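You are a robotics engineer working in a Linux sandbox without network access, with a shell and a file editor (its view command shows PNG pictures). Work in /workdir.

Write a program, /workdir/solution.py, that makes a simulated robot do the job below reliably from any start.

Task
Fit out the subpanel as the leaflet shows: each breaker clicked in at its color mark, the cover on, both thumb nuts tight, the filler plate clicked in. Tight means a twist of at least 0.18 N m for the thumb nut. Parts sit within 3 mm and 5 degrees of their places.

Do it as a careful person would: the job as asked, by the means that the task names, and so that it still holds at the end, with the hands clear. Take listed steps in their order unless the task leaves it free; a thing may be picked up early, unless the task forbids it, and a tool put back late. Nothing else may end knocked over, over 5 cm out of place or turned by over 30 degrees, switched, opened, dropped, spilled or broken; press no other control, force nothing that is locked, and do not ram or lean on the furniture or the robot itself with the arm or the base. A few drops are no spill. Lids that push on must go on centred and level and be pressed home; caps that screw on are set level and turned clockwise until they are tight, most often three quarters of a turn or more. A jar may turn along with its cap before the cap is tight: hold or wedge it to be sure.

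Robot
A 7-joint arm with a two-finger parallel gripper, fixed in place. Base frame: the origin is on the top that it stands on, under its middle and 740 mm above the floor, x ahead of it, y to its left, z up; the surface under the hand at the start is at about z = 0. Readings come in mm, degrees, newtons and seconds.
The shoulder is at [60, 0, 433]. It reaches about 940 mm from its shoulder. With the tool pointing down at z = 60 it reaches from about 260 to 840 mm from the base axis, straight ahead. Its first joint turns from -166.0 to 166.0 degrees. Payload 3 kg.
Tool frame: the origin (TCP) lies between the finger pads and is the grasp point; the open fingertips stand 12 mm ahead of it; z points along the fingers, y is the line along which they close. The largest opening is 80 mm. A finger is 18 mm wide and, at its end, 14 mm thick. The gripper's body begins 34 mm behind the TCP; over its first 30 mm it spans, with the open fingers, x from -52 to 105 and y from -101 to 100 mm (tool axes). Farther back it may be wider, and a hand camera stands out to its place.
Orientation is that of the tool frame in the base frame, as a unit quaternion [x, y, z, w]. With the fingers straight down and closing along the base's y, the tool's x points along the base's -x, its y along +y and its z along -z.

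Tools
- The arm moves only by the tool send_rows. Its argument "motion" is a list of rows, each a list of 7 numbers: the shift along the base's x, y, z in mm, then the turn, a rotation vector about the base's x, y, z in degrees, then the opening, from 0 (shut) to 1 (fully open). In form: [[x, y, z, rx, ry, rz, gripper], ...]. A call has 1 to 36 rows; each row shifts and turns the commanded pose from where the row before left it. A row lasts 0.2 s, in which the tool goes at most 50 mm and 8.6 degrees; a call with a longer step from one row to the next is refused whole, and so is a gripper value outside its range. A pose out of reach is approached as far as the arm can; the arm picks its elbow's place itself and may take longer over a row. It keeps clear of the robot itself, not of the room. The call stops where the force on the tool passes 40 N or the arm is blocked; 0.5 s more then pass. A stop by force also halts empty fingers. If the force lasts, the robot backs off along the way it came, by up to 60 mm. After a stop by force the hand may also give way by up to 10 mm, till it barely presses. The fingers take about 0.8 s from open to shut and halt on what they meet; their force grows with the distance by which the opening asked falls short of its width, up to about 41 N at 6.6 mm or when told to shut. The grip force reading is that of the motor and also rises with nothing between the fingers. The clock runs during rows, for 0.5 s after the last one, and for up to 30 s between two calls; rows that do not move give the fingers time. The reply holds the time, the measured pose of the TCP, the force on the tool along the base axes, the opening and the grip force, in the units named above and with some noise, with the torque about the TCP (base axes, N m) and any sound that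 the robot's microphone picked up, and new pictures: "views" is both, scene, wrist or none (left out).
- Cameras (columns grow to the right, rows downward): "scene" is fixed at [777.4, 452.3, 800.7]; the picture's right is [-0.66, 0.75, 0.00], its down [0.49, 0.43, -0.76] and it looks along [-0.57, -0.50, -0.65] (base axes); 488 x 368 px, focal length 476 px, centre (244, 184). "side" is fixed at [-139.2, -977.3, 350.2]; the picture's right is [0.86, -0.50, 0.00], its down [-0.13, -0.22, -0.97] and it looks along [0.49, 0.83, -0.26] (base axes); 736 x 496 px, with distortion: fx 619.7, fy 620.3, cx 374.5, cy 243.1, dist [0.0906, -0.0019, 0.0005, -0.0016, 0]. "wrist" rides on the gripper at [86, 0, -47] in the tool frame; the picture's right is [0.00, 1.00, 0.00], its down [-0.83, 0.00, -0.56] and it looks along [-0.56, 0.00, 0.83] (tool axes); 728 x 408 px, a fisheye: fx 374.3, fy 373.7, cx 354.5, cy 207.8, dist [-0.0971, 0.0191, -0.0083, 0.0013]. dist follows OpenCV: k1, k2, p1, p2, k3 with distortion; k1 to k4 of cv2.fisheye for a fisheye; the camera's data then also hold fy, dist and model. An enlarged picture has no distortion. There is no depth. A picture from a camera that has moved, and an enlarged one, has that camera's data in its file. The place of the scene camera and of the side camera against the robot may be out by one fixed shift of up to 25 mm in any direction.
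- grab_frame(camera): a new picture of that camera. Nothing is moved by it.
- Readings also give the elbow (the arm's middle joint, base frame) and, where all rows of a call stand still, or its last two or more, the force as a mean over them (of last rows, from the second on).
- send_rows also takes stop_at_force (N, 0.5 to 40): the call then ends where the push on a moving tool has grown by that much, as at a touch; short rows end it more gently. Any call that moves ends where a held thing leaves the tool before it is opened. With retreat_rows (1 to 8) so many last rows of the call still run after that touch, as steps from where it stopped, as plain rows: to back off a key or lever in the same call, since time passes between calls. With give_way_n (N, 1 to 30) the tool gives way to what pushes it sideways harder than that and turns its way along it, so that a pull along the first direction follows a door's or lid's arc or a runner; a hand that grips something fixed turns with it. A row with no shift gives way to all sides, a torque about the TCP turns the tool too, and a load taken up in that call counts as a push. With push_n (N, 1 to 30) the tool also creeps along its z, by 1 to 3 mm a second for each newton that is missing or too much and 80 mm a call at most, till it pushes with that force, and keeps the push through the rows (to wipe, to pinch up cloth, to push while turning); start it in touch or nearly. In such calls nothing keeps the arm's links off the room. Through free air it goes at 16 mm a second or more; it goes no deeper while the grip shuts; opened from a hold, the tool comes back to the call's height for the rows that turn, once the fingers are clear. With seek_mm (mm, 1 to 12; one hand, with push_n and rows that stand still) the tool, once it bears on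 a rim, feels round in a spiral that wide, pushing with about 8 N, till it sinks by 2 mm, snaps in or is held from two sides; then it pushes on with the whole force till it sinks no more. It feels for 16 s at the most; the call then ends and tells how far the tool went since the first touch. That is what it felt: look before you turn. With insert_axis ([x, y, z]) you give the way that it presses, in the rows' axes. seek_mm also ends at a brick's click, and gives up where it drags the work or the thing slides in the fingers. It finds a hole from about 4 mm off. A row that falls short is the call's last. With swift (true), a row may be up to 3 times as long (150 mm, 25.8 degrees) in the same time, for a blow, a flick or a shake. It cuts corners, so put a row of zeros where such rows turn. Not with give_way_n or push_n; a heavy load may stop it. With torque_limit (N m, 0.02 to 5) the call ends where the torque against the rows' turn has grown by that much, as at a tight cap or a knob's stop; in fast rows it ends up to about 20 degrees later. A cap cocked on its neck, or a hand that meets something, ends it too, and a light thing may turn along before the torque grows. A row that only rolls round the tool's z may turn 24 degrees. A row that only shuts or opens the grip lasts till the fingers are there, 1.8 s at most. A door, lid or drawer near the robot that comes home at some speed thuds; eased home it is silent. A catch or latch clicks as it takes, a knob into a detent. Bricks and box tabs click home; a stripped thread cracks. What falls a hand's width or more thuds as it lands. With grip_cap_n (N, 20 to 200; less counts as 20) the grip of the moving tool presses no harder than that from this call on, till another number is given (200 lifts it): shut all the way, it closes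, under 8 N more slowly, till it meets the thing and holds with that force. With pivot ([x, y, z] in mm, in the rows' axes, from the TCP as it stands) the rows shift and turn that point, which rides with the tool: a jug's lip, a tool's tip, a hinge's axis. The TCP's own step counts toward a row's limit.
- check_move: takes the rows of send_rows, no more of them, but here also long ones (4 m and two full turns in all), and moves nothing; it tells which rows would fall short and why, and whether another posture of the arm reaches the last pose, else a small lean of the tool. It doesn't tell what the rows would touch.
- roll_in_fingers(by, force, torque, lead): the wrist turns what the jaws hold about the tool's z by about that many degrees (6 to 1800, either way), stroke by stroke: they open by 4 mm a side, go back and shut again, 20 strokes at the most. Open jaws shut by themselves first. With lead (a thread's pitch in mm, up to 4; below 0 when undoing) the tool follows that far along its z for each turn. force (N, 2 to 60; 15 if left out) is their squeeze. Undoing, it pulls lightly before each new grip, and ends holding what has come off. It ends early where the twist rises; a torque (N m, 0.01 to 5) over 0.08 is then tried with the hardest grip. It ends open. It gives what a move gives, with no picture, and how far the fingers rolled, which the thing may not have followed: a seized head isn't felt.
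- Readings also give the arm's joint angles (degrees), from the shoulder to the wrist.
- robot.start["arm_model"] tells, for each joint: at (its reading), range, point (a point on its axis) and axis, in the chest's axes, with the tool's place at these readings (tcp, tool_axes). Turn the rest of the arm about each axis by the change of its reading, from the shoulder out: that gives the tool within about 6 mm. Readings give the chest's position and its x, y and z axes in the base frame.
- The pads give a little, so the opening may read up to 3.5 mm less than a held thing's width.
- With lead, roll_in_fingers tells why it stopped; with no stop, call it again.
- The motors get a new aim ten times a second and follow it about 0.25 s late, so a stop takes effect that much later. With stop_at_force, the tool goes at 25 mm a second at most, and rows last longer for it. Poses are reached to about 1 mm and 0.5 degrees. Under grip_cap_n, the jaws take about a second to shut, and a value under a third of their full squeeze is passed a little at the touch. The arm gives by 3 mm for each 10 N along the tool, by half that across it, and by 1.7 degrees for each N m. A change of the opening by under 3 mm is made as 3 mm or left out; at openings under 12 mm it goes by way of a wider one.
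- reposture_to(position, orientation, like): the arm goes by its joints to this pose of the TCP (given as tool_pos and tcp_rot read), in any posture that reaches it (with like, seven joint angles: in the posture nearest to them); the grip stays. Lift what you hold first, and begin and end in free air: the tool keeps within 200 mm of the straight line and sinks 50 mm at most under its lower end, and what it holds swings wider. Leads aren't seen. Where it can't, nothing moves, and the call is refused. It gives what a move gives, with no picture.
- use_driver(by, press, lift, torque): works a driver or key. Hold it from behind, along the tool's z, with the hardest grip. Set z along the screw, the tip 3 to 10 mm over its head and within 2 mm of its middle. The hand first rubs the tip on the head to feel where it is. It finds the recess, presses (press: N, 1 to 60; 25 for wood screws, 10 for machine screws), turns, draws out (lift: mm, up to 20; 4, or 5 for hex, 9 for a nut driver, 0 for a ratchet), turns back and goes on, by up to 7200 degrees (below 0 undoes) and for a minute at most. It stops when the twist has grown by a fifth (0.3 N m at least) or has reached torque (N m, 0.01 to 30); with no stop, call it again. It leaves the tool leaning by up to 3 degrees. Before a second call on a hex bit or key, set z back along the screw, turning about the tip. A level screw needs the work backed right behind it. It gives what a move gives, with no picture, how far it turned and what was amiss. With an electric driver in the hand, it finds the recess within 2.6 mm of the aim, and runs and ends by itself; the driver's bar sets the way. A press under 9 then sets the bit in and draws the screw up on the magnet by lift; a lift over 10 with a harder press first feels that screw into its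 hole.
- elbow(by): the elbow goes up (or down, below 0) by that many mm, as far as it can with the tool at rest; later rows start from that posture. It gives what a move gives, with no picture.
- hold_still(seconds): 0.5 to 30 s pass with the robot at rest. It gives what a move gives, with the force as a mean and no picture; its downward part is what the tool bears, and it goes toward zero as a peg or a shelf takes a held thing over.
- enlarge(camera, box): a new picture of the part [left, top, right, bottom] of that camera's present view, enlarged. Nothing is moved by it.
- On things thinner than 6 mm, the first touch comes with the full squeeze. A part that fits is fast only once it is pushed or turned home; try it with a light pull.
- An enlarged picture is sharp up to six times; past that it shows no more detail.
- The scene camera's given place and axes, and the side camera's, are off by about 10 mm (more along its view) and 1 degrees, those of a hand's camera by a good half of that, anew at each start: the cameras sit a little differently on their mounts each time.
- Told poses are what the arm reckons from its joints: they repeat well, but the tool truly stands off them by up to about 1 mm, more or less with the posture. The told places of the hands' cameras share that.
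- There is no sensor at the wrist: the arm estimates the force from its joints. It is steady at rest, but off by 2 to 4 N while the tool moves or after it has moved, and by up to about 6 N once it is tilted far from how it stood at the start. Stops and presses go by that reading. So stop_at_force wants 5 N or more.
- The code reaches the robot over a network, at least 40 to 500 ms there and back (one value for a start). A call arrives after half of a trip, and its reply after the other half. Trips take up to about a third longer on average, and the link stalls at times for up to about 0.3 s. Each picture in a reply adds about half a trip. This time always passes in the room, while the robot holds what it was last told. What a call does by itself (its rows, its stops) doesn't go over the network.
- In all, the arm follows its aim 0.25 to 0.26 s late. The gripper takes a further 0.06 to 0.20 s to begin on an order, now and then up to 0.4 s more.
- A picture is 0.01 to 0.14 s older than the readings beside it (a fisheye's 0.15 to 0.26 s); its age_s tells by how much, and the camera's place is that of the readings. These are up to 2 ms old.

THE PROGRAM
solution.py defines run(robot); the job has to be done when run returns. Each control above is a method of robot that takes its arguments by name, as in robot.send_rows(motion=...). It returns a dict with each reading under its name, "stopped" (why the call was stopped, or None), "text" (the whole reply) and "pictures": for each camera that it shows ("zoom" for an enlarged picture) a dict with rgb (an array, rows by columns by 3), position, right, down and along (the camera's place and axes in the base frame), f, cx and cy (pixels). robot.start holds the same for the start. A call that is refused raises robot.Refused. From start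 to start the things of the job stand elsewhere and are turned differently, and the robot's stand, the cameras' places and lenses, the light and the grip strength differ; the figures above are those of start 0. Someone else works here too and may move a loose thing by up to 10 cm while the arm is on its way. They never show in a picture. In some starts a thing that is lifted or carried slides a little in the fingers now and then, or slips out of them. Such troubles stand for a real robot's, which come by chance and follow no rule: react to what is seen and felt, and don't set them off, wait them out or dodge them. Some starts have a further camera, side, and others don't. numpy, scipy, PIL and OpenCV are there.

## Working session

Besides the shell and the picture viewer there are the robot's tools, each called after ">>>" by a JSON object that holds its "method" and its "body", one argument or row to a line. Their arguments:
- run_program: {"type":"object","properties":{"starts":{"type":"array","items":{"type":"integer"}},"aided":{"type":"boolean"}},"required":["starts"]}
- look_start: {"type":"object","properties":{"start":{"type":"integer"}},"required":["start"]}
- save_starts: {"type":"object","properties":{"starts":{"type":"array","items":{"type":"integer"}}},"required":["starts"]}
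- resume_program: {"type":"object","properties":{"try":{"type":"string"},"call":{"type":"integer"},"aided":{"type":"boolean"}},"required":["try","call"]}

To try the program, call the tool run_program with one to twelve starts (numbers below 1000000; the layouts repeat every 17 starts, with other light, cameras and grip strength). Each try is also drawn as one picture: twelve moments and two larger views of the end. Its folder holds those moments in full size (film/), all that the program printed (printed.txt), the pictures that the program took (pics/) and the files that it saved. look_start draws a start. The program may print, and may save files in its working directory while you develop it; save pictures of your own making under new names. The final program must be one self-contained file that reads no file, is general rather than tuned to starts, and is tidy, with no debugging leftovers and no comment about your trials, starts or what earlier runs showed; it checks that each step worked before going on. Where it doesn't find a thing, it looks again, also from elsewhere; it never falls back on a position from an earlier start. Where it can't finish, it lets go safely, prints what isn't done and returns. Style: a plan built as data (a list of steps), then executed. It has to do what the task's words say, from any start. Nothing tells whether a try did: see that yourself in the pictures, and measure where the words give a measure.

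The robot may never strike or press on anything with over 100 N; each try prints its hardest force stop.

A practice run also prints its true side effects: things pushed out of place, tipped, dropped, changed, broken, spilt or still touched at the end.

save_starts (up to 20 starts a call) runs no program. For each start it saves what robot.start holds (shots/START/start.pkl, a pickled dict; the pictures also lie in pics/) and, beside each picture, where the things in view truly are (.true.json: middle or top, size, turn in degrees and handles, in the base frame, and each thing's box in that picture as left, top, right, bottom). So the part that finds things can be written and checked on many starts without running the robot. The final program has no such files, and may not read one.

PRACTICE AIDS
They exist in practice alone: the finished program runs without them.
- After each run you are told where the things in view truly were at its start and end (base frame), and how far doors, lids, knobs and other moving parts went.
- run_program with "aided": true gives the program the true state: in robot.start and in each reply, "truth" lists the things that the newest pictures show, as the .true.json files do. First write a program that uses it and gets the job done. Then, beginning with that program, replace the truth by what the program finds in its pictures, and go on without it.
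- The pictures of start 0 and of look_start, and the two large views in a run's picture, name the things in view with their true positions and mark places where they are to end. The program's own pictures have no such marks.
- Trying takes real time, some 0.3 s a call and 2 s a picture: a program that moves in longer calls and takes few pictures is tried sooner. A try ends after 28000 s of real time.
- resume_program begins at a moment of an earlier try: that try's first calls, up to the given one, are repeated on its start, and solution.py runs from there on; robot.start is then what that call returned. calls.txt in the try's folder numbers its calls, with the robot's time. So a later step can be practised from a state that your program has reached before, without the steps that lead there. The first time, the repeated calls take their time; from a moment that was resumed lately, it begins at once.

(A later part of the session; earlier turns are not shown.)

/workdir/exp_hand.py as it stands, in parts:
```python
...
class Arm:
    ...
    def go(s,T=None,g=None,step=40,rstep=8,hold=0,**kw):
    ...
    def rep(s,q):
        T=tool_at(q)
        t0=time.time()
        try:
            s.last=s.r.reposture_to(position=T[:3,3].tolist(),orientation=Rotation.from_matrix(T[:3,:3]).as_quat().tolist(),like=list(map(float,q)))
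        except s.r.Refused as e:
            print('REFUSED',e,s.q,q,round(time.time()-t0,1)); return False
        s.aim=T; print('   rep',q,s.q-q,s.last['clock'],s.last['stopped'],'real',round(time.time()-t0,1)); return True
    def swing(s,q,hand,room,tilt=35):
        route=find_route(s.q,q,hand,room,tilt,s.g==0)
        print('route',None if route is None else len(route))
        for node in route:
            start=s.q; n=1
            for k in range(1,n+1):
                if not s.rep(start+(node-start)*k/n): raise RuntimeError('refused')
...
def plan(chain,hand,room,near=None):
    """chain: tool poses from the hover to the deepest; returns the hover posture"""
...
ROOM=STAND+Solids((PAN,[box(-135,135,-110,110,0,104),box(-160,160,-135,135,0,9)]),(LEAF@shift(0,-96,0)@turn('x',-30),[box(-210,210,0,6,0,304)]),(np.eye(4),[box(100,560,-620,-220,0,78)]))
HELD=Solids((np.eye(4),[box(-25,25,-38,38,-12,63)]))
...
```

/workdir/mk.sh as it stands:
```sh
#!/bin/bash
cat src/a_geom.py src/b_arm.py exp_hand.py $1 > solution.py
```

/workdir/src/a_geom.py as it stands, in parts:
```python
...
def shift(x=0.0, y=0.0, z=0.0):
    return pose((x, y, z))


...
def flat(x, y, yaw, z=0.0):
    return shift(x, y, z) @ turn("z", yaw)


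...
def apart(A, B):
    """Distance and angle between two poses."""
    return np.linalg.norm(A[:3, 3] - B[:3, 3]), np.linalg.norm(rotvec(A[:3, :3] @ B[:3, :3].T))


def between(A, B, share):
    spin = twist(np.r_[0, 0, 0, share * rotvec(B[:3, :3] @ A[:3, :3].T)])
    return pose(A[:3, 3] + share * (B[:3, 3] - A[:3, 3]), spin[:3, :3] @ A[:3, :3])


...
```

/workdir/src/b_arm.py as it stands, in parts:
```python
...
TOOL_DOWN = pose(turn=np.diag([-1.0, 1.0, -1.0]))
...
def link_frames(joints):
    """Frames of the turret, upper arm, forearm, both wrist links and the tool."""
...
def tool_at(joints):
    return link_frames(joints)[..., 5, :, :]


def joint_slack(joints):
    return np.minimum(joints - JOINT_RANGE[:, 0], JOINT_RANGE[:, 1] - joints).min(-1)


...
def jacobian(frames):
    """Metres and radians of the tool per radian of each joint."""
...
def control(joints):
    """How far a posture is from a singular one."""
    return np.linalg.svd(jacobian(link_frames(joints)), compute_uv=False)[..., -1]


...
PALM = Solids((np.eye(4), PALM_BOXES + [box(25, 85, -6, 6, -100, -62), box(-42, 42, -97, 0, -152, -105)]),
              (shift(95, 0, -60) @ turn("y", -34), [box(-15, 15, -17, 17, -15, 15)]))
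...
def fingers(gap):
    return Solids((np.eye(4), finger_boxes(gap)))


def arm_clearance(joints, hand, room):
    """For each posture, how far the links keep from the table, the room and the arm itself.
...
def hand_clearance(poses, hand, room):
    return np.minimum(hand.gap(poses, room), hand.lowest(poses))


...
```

```bash
cd /workdir; ls runs; for d in runs/01[234]*; do echo == $d; cat $d/printed.txt | cut -c1-420; done
```

```text
002_start14
003_start0
005_start0
006_start0
007_start0
008_start0
009_start0
010_start0
011_start0
012_start0
012_start17
012_start34
== runs/012_start0
T0 1798450309.8508918
route 1
   rep [  10.6   10.    31.5  160.   -24.7   12.6 -202.9] [-2.6  0.4  2.2  0.  -2.  -0.1  1.3] 3.9 None real 7.8
down 6.6 [305.4, 274.3, 16.5] cmd [305.4 274.9  16.5] rot [ 0.2 -0.   0. ] F [-0.1, -0.1, -0.1] M [0.04, -0.08, 0.37] gap 32.3 0.1 []
shut 7.8 [305.5, 274.3, 16.4] cmd [305.4 274.9  16.5] rot [0. 0. 0.] F [2.4, -2.9, 3.2] M [-0.04, -0.36, 0.08] gap 10.1 41.3 []
lift 8.8 [305.1, 274.3, 32.0] cmd [305.4 274.9  31.5] rot [ 0.1 -0.1  0. ] F [-2.1, -1.0, -5.3] M [0.11, -0.48, 0.17] gap 10.1 40.9 []
up 10.9 [305.7, 274.5, 167.6] cmd [305.4 274.9 166.5] rot [ 0.1 -0.1 -0.1] F [-1.7, 1.4, -5.2] M [-0.08, -0.28, 0.26] gap 10.1 41.2 []
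   truth {'name': 'subpanel cover', 'centre': [279.0, 275.0, 164.0], 'yaw': -91.0, 'tilt': 0, 'foot_top_z': [150.0, 177.0]}
[  10.3   17.8  -27.1  146.5 -155.1  -19.3 -129.2] 26.232341274172104
route None
Traceback (most recent call last):
  File "solution.py", line 510, in run
    q,c=plan([shift(z=60)@T,T],PALM+fingers(10),ROOM,a.q); print(q,c); a.swing(q,PALM+fingers(10)+COV,FIX,10)
                                                                       ~~~~~~~^^^^^^^^^^^^^^^^^^^^^^^^^^^^^^^
  File "solution.py", line 431, in swing
    for node in route:
                ^^^^^
TypeError: 'NoneType' object is not iterable
== runs/012_start17
T0 1798450312.2810762
route 1
   rep [-51.3  12.  -20.7 147.4  11.4  21.8  -1.8] [-1.8 -0.1  1.7 -0.  -1.3  0.   1. ] 2.6 None real 5.1
down 5.9 [183.1, -428.1, 62.7] cmd [ 183.  -428.6   62.5] rot [-0.1  0.1 -0. ] F [-1.4, -1.5, 1.4] M [0.1, -0.3, 0.01] gap 60.0 0.1 []
shut 7.7 [183.1, -428.1, 62.7] cmd [ 183.  -428.6   62.5] rot [-0.2 -0.  -0. ] F [-1.8, -1.5, 1.2] M [0.09, -0.34, 0.0] gap 41.6 39.0 []
lift 9.1 [183.5, -428.0, 77.7] cmd [ 183.  -428.6   77.5] rot [-0.2 -0.  -0. ] F [0.5, -1.8, -2.4] M [0.24, -0.12, -0.14] gap 41.6 39.3 []
up 11.2 [183.2, -428.4, 193.1] cmd [ 183.  -428.6  192.5] rot [-0.2 -0.  -0. ] F [-2.3, -2.4, -0.4] M [0.31, -0.44, -0.09] gap 41.6 38.9 []
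route 3
   rep [-50.4  17.5 -37.2 144.8   2.8  -6.5 -12.4] [-0.3 -0.1 -0.4  0.2 -3.1 -0.2  2.6] 14.1 None real 9.1
REFUSED it found no way there; nothing moved [-50.7  17.4 -37.6 145.   -0.3  -6.7  -9.8] [-42.7  10.    1.3 152.7 101.7 -28.  -46.1] 1.7
Traceback (most recent call last):
  File "solution.py", line 538, in run
    pick(a,flat(183,-428.6,-80.4,62.5)@TOOL_DOWN,.75,130,'g'); insert(a,63.5,'g',1.0,0)
                                                               ~~~~~~^^^^^^^^^^^^^^^^^^
  File "solution.py", line 483, in insert
    a.swing(q,PALM+fingers(42)+HELD,ROOM)
    ~~~~~~~^^^^^^^^^^^^^^^^^^^^^^^^^^^^^^
  File "solution.py", line 434, in swing
    if not s.rep(start+(node-start)*k/n): raise RuntimeError('refused')
                                          ^^^^^^^^^^^^^^^^^^^^^^^^^^^^^
RuntimeError: refused
== runs/012_start34
T0 1798450314.6344512
route 1
   rep [-51.3  12.  -20.7 147.4  11.4  21.8  -1.8] [ 0.2  0.  -0.3 -0.  -0.3  0.2  0.4] 2.7 None real 5.5
down 5.8 [183.0, -428.2, 62.8] cmd [ 183.  -428.6   62.5] rot [-0.2 -0.   0.1] F [0.1, 1.2, 0.9] M [-0.11, 0.08, 0.13] gap 60.1 0.1 []
shut 7.8 [182.9, -428.0, 62.7] cmd [ 183.  -428.6   62.5] rot [-0.2 -0.   0.1] F [0.0, 1.2, 1.0] M [-0.11, 0.06, 0.13] gap 41.6 41.3 []
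lift 9.0 [182.9, -428.2, 77.3] cmd [ 183.  -428.6   77.5] rot [0.  0.  0.1] F [0.6, -0.4, -0.7] M [0.11, 0.09, 0.04] gap 41.6 40.9 []
up 11.1 [183.1, -428.3, 192.5] cmd [ 183.  -428.6  192.5] rot [0.  0.  0.1] F [0.5, -0.1, -0.4] M [-0.16, 0.2, 0.05] gap 41.6 40.9 []
route 3
   rep [-51.   17.6 -36.8 144.8   2.8  -6.5 -12.6] [-0.4 -0.2 -0.2 -0.  -3.   0.3  2.3] 13.9 None real 9.7
REFUSED it found no way there; nothing moved [-51.4  17.4 -37.  144.8  -0.2  -6.2 -10.3] [-42.7   9.9   1.3 152.9 101.9 -27.9 -46.2] 1.7
Traceback (most recent call last):
  File "solution.py", line 542, in run
    pick(a,flat(183,-428.6,-80.4,62.5)@TOOL_DOWN,.75,130,'g'); insert(a,63.5,'g',0,-1.5)
                                                               ~~~~~~^^^^^^^^^^^^^^^^^^^
  File "solution.py", line 483, in insert
    a.swing(q,PALM+fingers(42)+HELD,ROOM)
    ~~~~~~~^^^^^^^^^^^^^^^^^^^^^^^^^^^^^^
  File "solution.py", line 434, in swing
    if not s.rep(start+(node-start)*k/n): raise RuntimeError('refused')
                                          ^^^^^^^^^^^^^^^^^^^^^^^^^^^^^
RuntimeError: refused
```

```bash
cd /workdir && cat > t4.py <<'E'
exec(open('src/a_geom.py').read()+open('src/b_arm.py').read()+open('exp_hand.py').read())
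import re
D=[]
def arr(s): return np.array(s.split(),float)
cur=None
for l in list(open('runs/011_start0/printed.txt'))[4:]:
    m=re.findall(r'\[([^\]]*)\]',l)
    if l.startswith('   rep'):
        q=arr(m[0]); 
        if cur is not None: D.append((1,cur,q+arr(m[1])))
        cur=q+arr(m[1])
    elif l.startswith('REFUSED'): D.append((0,arr(m[0]),arr(m[1])))
D.append((0,arr('-50.7  17.4 -37.6 145.   -0.3  -6.7  -9.8'),arr('-42.7  10.    1.3 152.7 101.7 -28.  -46.1')))
D.append((1,arr('-53.1  11.9 -19 147.4  10  21.8  -1'),arr('-50.7  17.4 -37.6 145.   -0.3  -6.7  -9.8')))
D.append((1,arr('-46.6  14.3 -24.4 147.   16.7  20.7  -5.7'),arr('-59.1  12.2 -10.3 148.6  65.1   8.6  31.6')))
D.append((1,arr('-72 12.5 47.5 152.5 154 -21 -98.5'),arr('-30.7   9.3  48.2 157.3 157.3 -18  -51')))
for ok,a,b in sorted(D,key=lambda d:d[0]):
    P=np.linspace(a,b,41); T=tool_at(P); F=link_frames(P)
    dev=max(apart(t,between(T[0],T[-1],k/40))[1] for k,t in enumerate(T))
    tilt=np.degrees(np.arccos(-T[:,2,2]))
    up0=T[0,2,:3]; rel=np.degrees(np.arccos(np.clip(T[:,2,:3]@up0,-1,1)))
    J=jacobian(F); dets=np.array([np.linalg.det(np.delete(J,k,2)) for k in range(7)])
    n=(dets*np.array([1,-1,1,-1,1,-1,1])[:,None]).T
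    man=np.linalg.norm(n,axis=1)
    print(ok,a.round(),b.round(),'ang',round(dev),'tilt',tilt[[0,-1]].round(),round(tilt.max()),'rel',round(rel.max()),round(rel[-1]),'smin',control(P).min().round(3),'man',man.min().round(4),'z',T[[0,-1],2,3].round(),T[:,2,3].min().round(),'flips',[int(d[0]*d[-1]<0) for d in dets])
E
python3 t4.py
```

```text
0 [-57.  12. -12. 148.  64.   9.  32.] [-80.  12.  12. 150. 114.  -6.  68.] ang 1 tilt [16. 16.] 19 rel 15 15 smin 0.021 man 0.0048 z [195. 185.] 185.0 flips [0, 1, 0, 1, 1, 0, 1]
0 [-48. -41.  82. 170.  70.  44. -67.] [ -43.    9.  101.  152.  -17.   31. -193.] ang 180 tilt [0. 0.] 15 rel 15 0 smin 0.013 man 0.0038 z [214. 252.] 191.0 flips [1, 1, 1, 0, 1, 0, 1]
0 [-30.  14.  66. 154. -35.  24. -88.] [ -34.   -7.  123.  143.   11.   33. -153.] ang 4 tilt [0. 0.] 4 rel 4 0 smin 0.017 man 0.0053 z [198. 258.] 198.0 flips [1, 1, 1, 0, 1, 0, 1]
0 [-30.  14.  66. 154. -35.  24. -88.] [-64. -10. 138. 150.  16.  23.  67.] ang 5 tilt [0. 0.] 5 rel 5 0 smin 0.019 man 0.0057 z [198. 206.] 198.0 flips [1, 1, 1, 0, 1, 0, 1]
0 [-30.  14.  66. 154. -35.  24. -88.] [ 124.   -7. -123.  145.  -12.   32. -193.] ang 12 tilt [0. 0.] 13 rel 12 0 smin 0.013 man 0.0041 z [198. 249.] 179.0 flips [1, 0, 1, 1, 1, 1, 1]
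0 [-30.  14.  66. 154. -35.  24. -88.] [-148.   32.  105.  166.  -56.   38. -158.] ang 5 tilt [0. 0.] 5 rel 5 0 smin 0.052 man 0.014 z [198. 230.] 192.0 flips [1, 0, 1, 0, 0, 0, 0]
0 [-106.  -15.  128.  142.   24.   30. -204.] [-20.  22.  78. 158. 127. -27. -33.] ang 180 tilt [0. 0.] 30 rel 31 0 smin 0.011 man 0.0006 z [225. 195.] 195.0 flips [0, 0, 0, 0, 0, 0, 0]
0 [-51.  17. -38. 145.  -0.  -7. -10.] [-43.  10.   1. 153. 102. -28. -46.] ang 8 tilt [30. 29.] 34 rel 14 11 smin 0.04 man 0.0101 z [252. 242.] 242.0 flips [1, 1, 0, 0, 1, 0, 1]
1 [-54.  14. -18. 147.  12.  20.  -2.] [-57.  12. -12. 148.  64.   9.  32.] ang 2 tilt [ 0. 16.] 16 rel 17 17 smin 0.071 man 0.0187 z [182. 195.] 182.0 flips [0, 0, 0, 0, 0, 0, 0]
1 [-57.  12. -12. 148.  64.   9.  32.] [ -48.  -17.   16.  167.    9.   29. -181.] ang 180 tilt [16.  0.] 17 rel 26 16 smin 0.071 man 0.0187 z [195. 256.] 195.0 flips [0, 0, 0, 1, 1, 1, 1]
1 [ -48.  -17.   16.  167.    9.   29. -181.] [-48. -41.  82. 170.  70.  44. -67.] ang 2 tilt [0. 0.] 2 rel 2 0 smin 0.087 man 0.0166 z [256. 214.] 214.0 flips [0, 0, 0, 0, 0, 0, 0]
1 [-48. -41.  82. 170.  70.  44. -67.] [ -42.   23.   61.  140.  -37.   34. -113.] ang 10 tilt [0. 0.] 10 rel 10 0 smin 0.046 man 0.0141 z [214. 222.] 214.0 flips [0, 1, 0, 0, 1, 0, 1]
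1 [ -42.   23.   61.  140.  -37.   34. -113.] [-30.  14.  66. 154. -35.  24. -88.] ang 0 tilt [0. 0.] 0 rel 0 0 smin 0.052 man 0.0142 z [222. 198.] 198.0 flips [0, 0, 0, 0, 0, 0, 0]
1 [-30.  14.  66. 154. -35.  24. -88.] [ 70. -17.  19. 173.  14.  24.  56.] ang 8 tilt [0. 0.] 8 rel 8 0 smin 0.047 man 0.0117 z [198. 232.] 185.0 flips [0, 1, 0, 0, 1, 0, 1]
1 [ 70. -17.  19. 173.  14.  24.  56.] [-106.  -15.  128.  142.   24.   30. -204.] ang 179 tilt [0. 0.] 7 rel 7 0 smin 0.051 man 0.0133 z [232. 225.] 225.0 flips [1, 0, 1, 0, 0, 0, 0]
1 [-106.  -15.  128.  142.   24.   30. -204.] [-15.  59.  81. 146. -79.  60. -23.] ang 3 tilt [0. 0.] 3 rel 3 0 smin 0.063 man 0.0209 z [225. 199.] 199.0 flips [1, 1, 1, 0, 1, 0, 1]
1 [-15.  59.  81. 146. -79.  60. -23.] [-10.  10.  92. 151. -21.  31. 106.] ang 5 tilt [0. 0.] 4 rel 4 0 smin 0.036 man 0.0109 z [199. 247.] 199.0 flips [1, 0, 1, 0, 0, 0, 0]
1 [-10.  10.  92. 151. -21.  31. 106.] [  32.   -6.  -39.  170.  -15.   15. -128.] ang 7 tilt [0. 0.] 7 rel 7 0 smin 0.031 man 0.0079 z [247. 196.] 189.0 flips [1, 0, 1, 1, 1, 1, 1]
1 [  32.   -6.  -39.  170.  -15.   15. -128.] [-57. -16.   8. 174.   5.  23. -24.] ang 2 tilt [0. 0.] 1 rel 1 0 smin 0.063 man 0.0079 z [196. 228.] 196.0 flips [0, 1, 0, 1, 0, 1, 0]
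1 [-53.  12. -19. 147.  10.  22.  -1.] [-51.  17. -38. 145.  -0.  -7. -10.] ang 1 tilt [ 0. 30.] 30 rel 30 30 smin 0.08 man 0.0172 z [192. 252.] 192.0 flips [0, 0, 1, 1, 0, 1, 0]
1 [-47.  14. -24. 147.  17.  21.  -6.] [-59.  12. -10. 149.  65.   9.  32.] ang 2 tilt [ 0. 17.] 17 rel 17 17 smin 0.069 man 0.0181 z [183. 195.] 183.0 flips [0, 0, 0, 0, 0, 0, 0]
1 [-72.  12.  48. 152. 154. -21. -98.] [-31.   9.  48. 157. 157. -18. -51.] ang 0 tilt [0. 0.] 0 rel 0 0 smin 0.048 man 0.0086 z [190. 187.] 187.0 flips [0, 0, 0, 0, 0, 0, 0]
```

```bash
cd /workdir && cat > e2.py <<'E'
def run(robot):
    import builtins,io,sys
    out=sys.stdout; sys.stdout=open('log.txt','w')
    a=Arm(robot); t0=time.time()
    G=flat(183,-428.6,-80.4,62.5)@TOOL_DOWN
    q,c=plan([shift(z=120)@G,G],PALM+fingers(60),ROOM,a.q); a.swing(q,PALM+fingers(80),ROOM)
    a.go(shift(z=30)@G,g=.75); a.go(G,step=15); a.go(g=0); a.go(shift(z=150)@G,step=35)
    rng=np.random.default_rng(int(abs(robot.start['tool_pos'][0])*10)); hand=PALM+fingers(42)+HELD; D=[]
    while len(D)<34 and a.last['finger_gap']>30:
        Q=a.q+rng.normal(0,1,(400,7))*[25,8,25,8,55,18,50]*rng.choice([.4,1,1.4])
        Q=Q[(joint_slack(Q)>1)&(abs(Q[:,2])<70)&(Q[:,5]<35)&(Q[:,1]>-5)]
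        T=tool_at(Q); Q=Q[(T[:,2,3]>185)&(T[:,2,3]<300)&(T[:,2,2]<-.8)&(np.hypot(T[:,0,3]-60,T[:,1,3])<480)&(abs(np.arctan2(T[:,1,3],T[:,0,3]-60))<1.5)]
        for q in Q[:5]:
            P=np.linspace(a.q,q,20); TT=tool_at(P)
            if hand_clearance(TT,hand,ROOM).min()<12 or arm_clearance(P,hand,ROOM).min()<15: continue
            q0=a.q; c0=a.last['clock']; t=time.time(); ok=a.rep(q); D.append((ok,q0,q,a.q,a.last['clock']-c0,time.time()-t,a.last['finger_gap'])); break
    pickle.dump(D,open('hops.pkl','wb')); sys.stdout=out; print(len(D),sum(d[0] for d in D),'real',time.time()-t0,a.last['clock'])
E
./mk.sh e2.py
```

```text
(no output)
```

>>> {"method": "run_program", "body": {
  "starts": [0,17,34,51,68,85,102,119],
  "aided": true
}}

```text
start 0: the program ran to its end; ended at 8 s after 5 calls; force stops 0; side effects: none; picture: runs/013_start0/film.png
truly, at the start (base frame, mm): subpanel cover middle [279.0, 275.0, 13.0], turned -91.0 degrees; fifteen-amp breaker middle [137.0, -273.0, 37.0], turned -75.0 degrees; twenty-amp breaker middle [247.0, -337.0, 12.0], turned -93.0 degrees; double breaker middle [411.0, -265.0, 37.0], turned -87.0 degrees; twenty-amp breaker middle [375.0, -375.0, 12.0], turned 164.0 degrees; fifteen-amp breaker middle [493.0, -396.0, 12.0], turned -10.0 degrees; ground fault breaker middle [183.0, -428.0, 37.0], turned -80.0 degrees; thumb nut middle [127.0, -514.0, 8.0], turned 18.0 degrees; thumb nut middle [377.0, -587.0, 8.0], turned 95.0 degrees; filler plate middle [233.0, -579.0, 13.0], turned 115.0 degrees
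truly, at the end (base frame, mm): subpanel cover middle [279.0, 275.0, 13.0], turned -91.0 degrees; fifteen-amp breaker middle [137.0, -273.0, 37.0], turned -75.0 degrees; twenty-amp breaker middle [247.0, -337.0, 12.0], turned -93.0 degrees; double breaker middle [411.0, -265.0, 37.0], turned -87.0 degrees; twenty-amp breaker middle [375.0, -375.0, 12.0], turned 164.0 degrees; fifteen-amp breaker middle [493.0, -396.0, 12.0], turned -10.0 degrees; ground fault breaker middle [182.0, -432.0, 37.0], turned -80.0 degrees; thumb nut middle [127.0, -514.0, 8.0], turned 18.0 degrees; thumb nut middle [377.0, -587.0, 8.0], turned 95.0 degrees; filler plate middle [233.0, -579.0, 13.0], turned 115.0 degrees
0 0 real 16.946819305419922 7.6

start 17: the program ran to its end; ended at 75 s after 39 calls; force stops 0; side effects: sp bath is still touched; picture: runs/013_start17/film.png
truly, at the start (base frame, mm): subpanel cover middle [279.0, 275.0, 13.0], turned -91.0 degrees; fifteen-amp breaker middle [137.0, -273.0, 37.0], turned -75.0 degrees; twenty-amp breaker middle [247.0, -337.0, 12.0], turned -93.0 degrees; double breaker middle [411.0, -265.0, 37.0], turned -87.0 degrees; twenty-amp breaker middle [375.0, -375.0, 12.0], turned 164.0 degrees; fifteen-amp breaker middle [493.0, -396.0, 12.0], turned -10.0 degrees; ground fault breaker middle [183.0, -428.0, 37.0], turned -80.0 degrees; thumb nut middle [127.0, -514.0, 8.0], turned 18.0 degrees; thumb nut middle [377.0, -587.0, 8.0], turned 95.0 degrees; filler plate middle [233.0, -579.0, 13.0], turned 115.0 degrees
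truly, at the end (base frame, mm): subpanel cover middle [279.0, 275.0, 13.0], turned -91.0 degrees; fifteen-amp breaker middle [137.0, -273.0, 37.0], turned -75.0 degrees; twenty-amp breaker middle [247.0, -337.0, 12.0], turned -93.0 degrees; double breaker middle [411.0, -265.0, 37.0], turned -87.0 degrees; twenty-amp breaker middle [375.0, -375.0, 12.0], turned 164.0 degrees; fifteen-amp breaker middle [493.0, -396.0, 12.0], turned -10.0 degrees; ground fault breaker middle [258.0, -391.0, 190.0], turned -65.0 degrees; thumb nut middle [127.0, -514.0, 8.0], turned 18.0 degrees; thumb nut middle [377.0, -587.0, 8.0], turned 95.0 degrees; filler plate middle [233.0, -579.0, 13.0], turned 115.0 degrees; subpanel leaflet middle [572.0, -111.0, 133.0], turned -89.0 degrees
truly, parts that move: cordless heat gun trigger slides from 0 (shut) to 8 (open) mm: -0 at the start, -0 to -0 on the way, -0 at the end
34 26 real 254.43534541130066 74.5

start 34: the program ran to its end; ended at 94 s after 39 calls; force stops 0; side effects: sp bath is still touched; picture: runs/013_start34/film.png
truly, at the start (base frame, mm): subpanel cover middle [279.0, 275.0, 13.0], turned -91.0 degrees; fifteen-amp breaker middle [137.0, -273.0, 37.0], turned -75.0 degrees; twenty-amp breaker middle [247.0, -337.0, 12.0], turned -93.0 degrees; double breaker middle [411.0, -265.0, 37.0], turned -87.0 degrees; twenty-amp breaker middle [375.0, -375.0, 12.0], turned 164.0 degrees; fifteen-amp breaker middle [493.0, -396.0, 12.0], turned -10.0 degrees; ground fault breaker middle [183.0, -428.0, 37.0], turned -80.0 degrees; thumb nut middle [127.0, -514.0, 8.0], turned 18.0 degrees; thumb nut middle [377.0, -587.0, 8.0], turned 95.0 degrees; filler plate middle [233.0, -579.0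, 13.0], turned 115.0 degrees
truly, at the end (base frame, mm): subpanel cover middle [279.0, 275.0, 13.0], turned -91.0 degrees; fifteen-amp breaker middle [137.0, -273.0, 37.0], turned -75.0 degrees; twenty-amp breaker middle [247.0, -337.0, 12.0], turned -93.0 degrees; double breaker middle [411.0, -265.0, 37.0], turned -87.0 degrees; twenty-amp breaker middle [375.0, -375.0, 12.0], turned 164.0 degrees; fifteen-amp breaker middle [493.0, -396.0, 12.0], turned -10.0 degrees; ground fault breaker middle [477.0, -83.0, 240.0], turned 86.0 degrees; thumb nut middle [127.0, -514.0, 8.0], turned 18.0 degrees; thumb nut middle [377.0, -587.0, 8.0], turned 95.0 degrees; filler plate middle [233.0, -579.0, 13.0], turned 115.0 degrees; subpanel leaflet middle [572.0, -111.0, 133.0], turned -89.0 degrees; cordless heat gun trigger middle [885.0, -24.0, 302.0], slid to -0.0 (shut 0.0, open 8.0); cordless heat gun middle [874.0, -6.0, 286.0], turned 120.0 degrees; battery pack middle [898.0, -48.0, 166.0], turned 120.0 degrees
truly, parts that move: cordless heat gun trigger slides from 0 (shut) to 8 (open) mm: -0 at the start, -0 to -0 on the way, -0 at the end
34 31 real 326.1868586540222 93.9

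start 51: the program ran to its end; ended at 66 s after 39 calls; force stops 0; side effects: sp bath is still touched; picture: runs/013_start51/film.png
truly, at the start (base frame, mm): subpanel cover middle [279.0, 275.0, 13.0], turned -91.0 degrees; fifteen-amp breaker middle [137.0, -273.0, 37.0], turned -75.0 degrees; twenty-amp breaker middle [247.0, -337.0, 12.0], turned -93.0 degrees; double breaker middle [411.0, -265.0, 37.0], turned -87.0 degrees; twenty-amp breaker middle [375.0, -375.0, 12.0], turned 164.0 degrees; fifteen-amp breaker middle [493.0, -396.0, 12.0], turned -10.0 degrees; ground fault breaker middle [184.0, -428.0, 37.0], turned -80.0 degrees; thumb nut middle [127.0, -514.0, 8.0], turned 18.0 degrees; thumb nut middle [377.0, -587.0, 8.0], turned 95.0 degrees; filler plate middle [233.0, -579.0, 13.0], turned 115.0 degrees; subpanel leaflet middle [572.0, -111.0, 133.0], turned -89.0 degrees; cordless heat gun trigger middle [885.0, -24.0, 302.0], slid to -0.0 (shut 0.0, open 8.0)
truly, at the end (base frame, mm): subpanel cover middle [279.0, 275.0, 13.0], turned -91.0 degrees; fifteen-amp breaker middle [137.0, -273.0, 37.0], turned -75.0 degrees; twenty-amp breaker middle [247.0, -337.0, 12.0], turned -93.0 degrees; double breaker middle [411.0, -265.0, 37.0], turned -87.0 degrees; twenty-amp breaker middle [375.0, -375.0, 12.0], turned 164.0 degrees; fifteen-amp breaker middle [493.0, -396.0, 12.0], turned -10.0 degrees; ground fault breaker middle [481.0, 149.0, 199.0], turned 169.0 degrees; thumb nut middle [127.0, -514.0, 8.0], turned 18.0 degrees; thumb nut middle [377.0, -587.0, 8.0], turned 95.0 degrees; filler plate middle [233.0, -579.0, 13.0], turned 115.0 degrees; subpanel leaflet middle [572.0, -111.0, 133.0], turned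 -89.0 degrees
truly, parts that move: cordless heat gun trigger slides from 0 (shut) to 8 (open) mm: -0 at the start, -0 to -0 on the way, -0 at the end
34 26 real 224.24363803863525 66.1

start 68: the program ran to its end; ended at 86 s after 39 calls; force stops 0; side effects: sp bath is still touched; picture: runs/013_start68/film.png
truly, at the start (base frame, mm): subpanel cover middle [279.0, 275.0, 13.0], turned -91.0 degrees; fifteen-amp breaker middle [137.0, -273.0, 37.0], turned -75.0 degrees; twenty-amp breaker middle [247.0, -337.0, 12.0], turned -93.0 degrees; double breaker middle [411.0, -265.0, 37.0], turned -87.0 degrees; twenty-amp breaker middle [375.0, -375.0, 12.0], turned 164.0 degrees; fifteen-amp breaker middle [493.0, -396.0, 12.0], turned -10.0 degrees; ground fault breaker middle [183.0, -428.0, 37.0], turned -80.0 degrees; thumb nut middle [127.0, -514.0, 8.0], turned 18.0 degrees; thumb nut middle [377.0, -587.0, 8.0], turned 95.0 degrees; filler plate middle [233.0, -579.0, 13.0], turned 115.0 degrees; subpanel leaflet middle [572.0, -111.0, 133.0], turned -89.0 degrees
truly, at the end (base frame, mm): subpanel cover middle [279.0, 275.0, 13.0], turned -91.0 degrees; fifteen-amp breaker middle [137.0, -273.0, 37.0], turned -75.0 degrees; twenty-amp breaker middle [247.0, -337.0, 12.0], turned -93.0 degrees; double breaker middle [411.0, -265.0, 37.0], turned -87.0 degrees; twenty-amp breaker middle [375.0, -375.0, 12.0], turned 164.0 degrees; fifteen-amp breaker middle [493.0, -396.0, 12.0], turned -10.0 degrees; ground fault breaker middle [400.0, 256.0, 201.0], turned 37.0 degrees; thumb nut middle [127.0, -514.0, 8.0], turned 18.0 degrees; thumb nut middle [377.0, -587.0, 8.0], turned 95.0 degrees; filler plate middle [233.0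, -579.0, 13.0], turned 115.0 degrees; subpanel leaflet middle [572.0, -111.0, 133.0], turned -89.0 degrees
truly, parts that move: cordless heat gun trigger slides from 0 (shut) to 8 (open) mm: -0 at the start, -0 to -0 on the way, -0 at the end
34 29 real 304.4032108783722 85.4

start 85: the program ran to its end; ended at 81 s after 39 calls; force stops 0; side effects: sp bath is still touched; picture: runs/013_start85/film.png
truly, at the start (base frame, mm): subpanel cover middle [279.0, 275.0, 13.0], turned -91.0 degrees; fifteen-amp breaker middle [137.0, -273.0, 37.0], turned -75.0 degrees; twenty-amp breaker middle [247.0, -337.0, 12.0], turned -93.0 degrees; double breaker middle [411.0, -265.0, 37.0], turned -87.0 degrees; twenty-amp breaker middle [375.0, -375.0, 12.0], turned 164.0 degrees; fifteen-amp breaker middle [493.0, -396.0, 12.0], turned -10.0 degrees; ground fault breaker middle [183.0, -428.0, 37.0], turned -80.0 degrees; thumb nut middle [127.0, -514.0, 8.0], turned 18.0 degrees; thumb nut middle [377.0, -587.0, 8.0], turned 95.0 degrees; filler plate middle [233.0, -579.0, 13.0], turned 115.0 degrees
truly, at the end (base frame, mm): subpanel cover middle [279.0, 275.0, 13.0], turned -91.0 degrees; fifteen-amp breaker middle [137.0, -273.0, 37.0], turned -75.0 degrees; twenty-amp breaker middle [247.0, -337.0, 12.0], turned -93.0 degrees; double breaker middle [411.0, -265.0, 37.0], turned -87.0 degrees; twenty-amp breaker middle [375.0, -375.0, 12.0], turned 164.0 degrees; fifteen-amp breaker middle [493.0, -396.0, 12.0], turned -10.0 degrees; ground fault breaker middle [315.0, -327.0, 170.0], turned 46.0 degrees; thumb nut middle [127.0, -514.0, 8.0], turned 18.0 degrees; thumb nut middle [377.0, -587.0, 8.0], turned 95.0 degrees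; filler plate middle [233.0, -579.0, 13.0], turned 115.0 degrees; subpanel leaflet middle [572.0, -111.0, 133.0], turned -89.0 degrees
truly, parts that move: cordless heat gun trigger slides from 0 (shut) to 8 (open) mm: -0 at the start, -0 to -0 on the way, -0 at the end
34 32 real 266.1953065395355 80.7

start 102: the program ran to its end; ended at 60 s after 39 calls; force stops 0; side effects: sp bath is still touched; picture: runs/013_start102/film.png
truly, at the start (base frame, mm): subpanel cover middle [279.0, 275.0, 13.0], turned -91.0 degrees; fifteen-amp breaker middle [137.0, -273.0, 37.0], turned -75.0 degrees; twenty-amp breaker middle [247.0, -337.0, 12.0], turned -93.0 degrees; double breaker middle [411.0, -265.0, 37.0], turned -87.0 degrees; twenty-amp breaker middle [375.0, -375.0, 12.0], turned 164.0 degrees; fifteen-amp breaker middle [493.0, -396.0, 12.0], turned -10.0 degrees; ground fault breaker middle [183.0, -428.0, 37.0], turned -80.0 degrees; thumb nut middle [127.0, -514.0, 8.0], turned 18.0 degrees; thumb nut middle [377.0, -587.0, 8.0], turned 95.0 degrees; filler plate middle [233.0, -579.0, 13.0], turned 115.0 degrees
truly, at the end (base frame, mm): subpanel cover middle [279.0, 275.0, 13.0], turned -91.0 degrees; fifteen-amp breaker middle [137.0, -273.0, 37.0], turned -75.0 degrees; twenty-amp breaker middle [247.0, -337.0, 12.0], turned -93.0 degrees; double breaker middle [411.0, -265.0, 37.0], turned -87.0 degrees; twenty-amp breaker middle [375.0, -375.0, 12.0], turned 164.0 degrees; fifteen-amp breaker middle [493.0, -396.0, 12.0], turned -10.0 degrees; ground fault breaker middle [265.0, -355.0, 196.0], turned -90.0 degrees; thumb nut middle [127.0, -514.0, 8.0], turned 18.0 degrees; thumb nut middle [377.0, -587.0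, 8.0], turned 95.0 degrees; filler plate middle [233.0, -579.0, 13.0], turned 115.0 degrees; subpanel leaflet middle [572.0, -111.0, 133.0], turned -89.0 degrees
truly, parts that move: cordless heat gun trigger slides from 0 (shut) to 8 (open) mm: -0 at the start, -0 to -0 on the way, -0 at the end
34 24 real 212.7017047405243 59.6

start 119: the program ran to its end; ended at 75 s after 39 calls; force stops 0; side effects: none; picture: runs/013_start119/film.png
truly, at the start (base frame, mm): subpanel cover middle [279.0, 275.0, 13.0], turned -91.0 degrees; fifteen-amp breaker middle [137.0, -273.0, 37.0], turned -75.0 degrees; twenty-amp breaker middle [247.0, -337.0, 12.0], turned -93.0 degrees; double breaker middle [411.0, -265.0, 37.0], turned -87.0 degrees; twenty-amp breaker middle [375.0, -375.0, 12.0], turned 164.0 degrees; fifteen-amp breaker middle [493.0, -396.0, 12.0], turned -10.0 degrees; ground fault breaker middle [183.0, -428.0, 37.0], turned -80.0 degrees; thumb nut middle [127.0, -514.0, 8.0], turned 18.0 degrees; thumb nut middle [377.0, -587.0, 8.0], turned 95.0 degrees; filler plate middle [233.0, -579.0, 13.0], turned 115.0 degrees; subpanel leaflet middle [572.0, -111.0, 133.0], turned -89.0 degrees
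truly, at the end (base frame, mm): subpanel cover middle [279.0, 275.0, 13.0], turned -91.0 degrees; fifteen-amp breaker middle [137.0, -273.0, 37.0], turned -75.0 degrees; twenty-amp breaker middle [247.0, -337.0, 12.0], turned -93.0 degrees; double breaker middle [411.0, -265.0, 37.0], turned -87.0 degrees; twenty-amp breaker middle [375.0, -375.0, 12.0], turned 164.0 degrees; fifteen-amp breaker middle [493.0, -396.0, 12.0], turned -10.0 degrees; ground fault breaker middle [266.0, 426.0, 15.0], turned -105.0 degrees; thumb nut middle [127.0, -514.0, 8.0], turned 18.0 degrees; thumb nut middle [377.0, -587.0, 8.0], turned 95.0 degrees; filler plate middle [233.0, -579.0, 13.0], turned 115.0 degrees
truly, parts that move: cordless heat gun trigger slides from 0 (shut) to 8 (open) mm: -0 at the start, -0 to -0 on the way, -0 at the end
34 28 real 238.0370054244995 74.8
```

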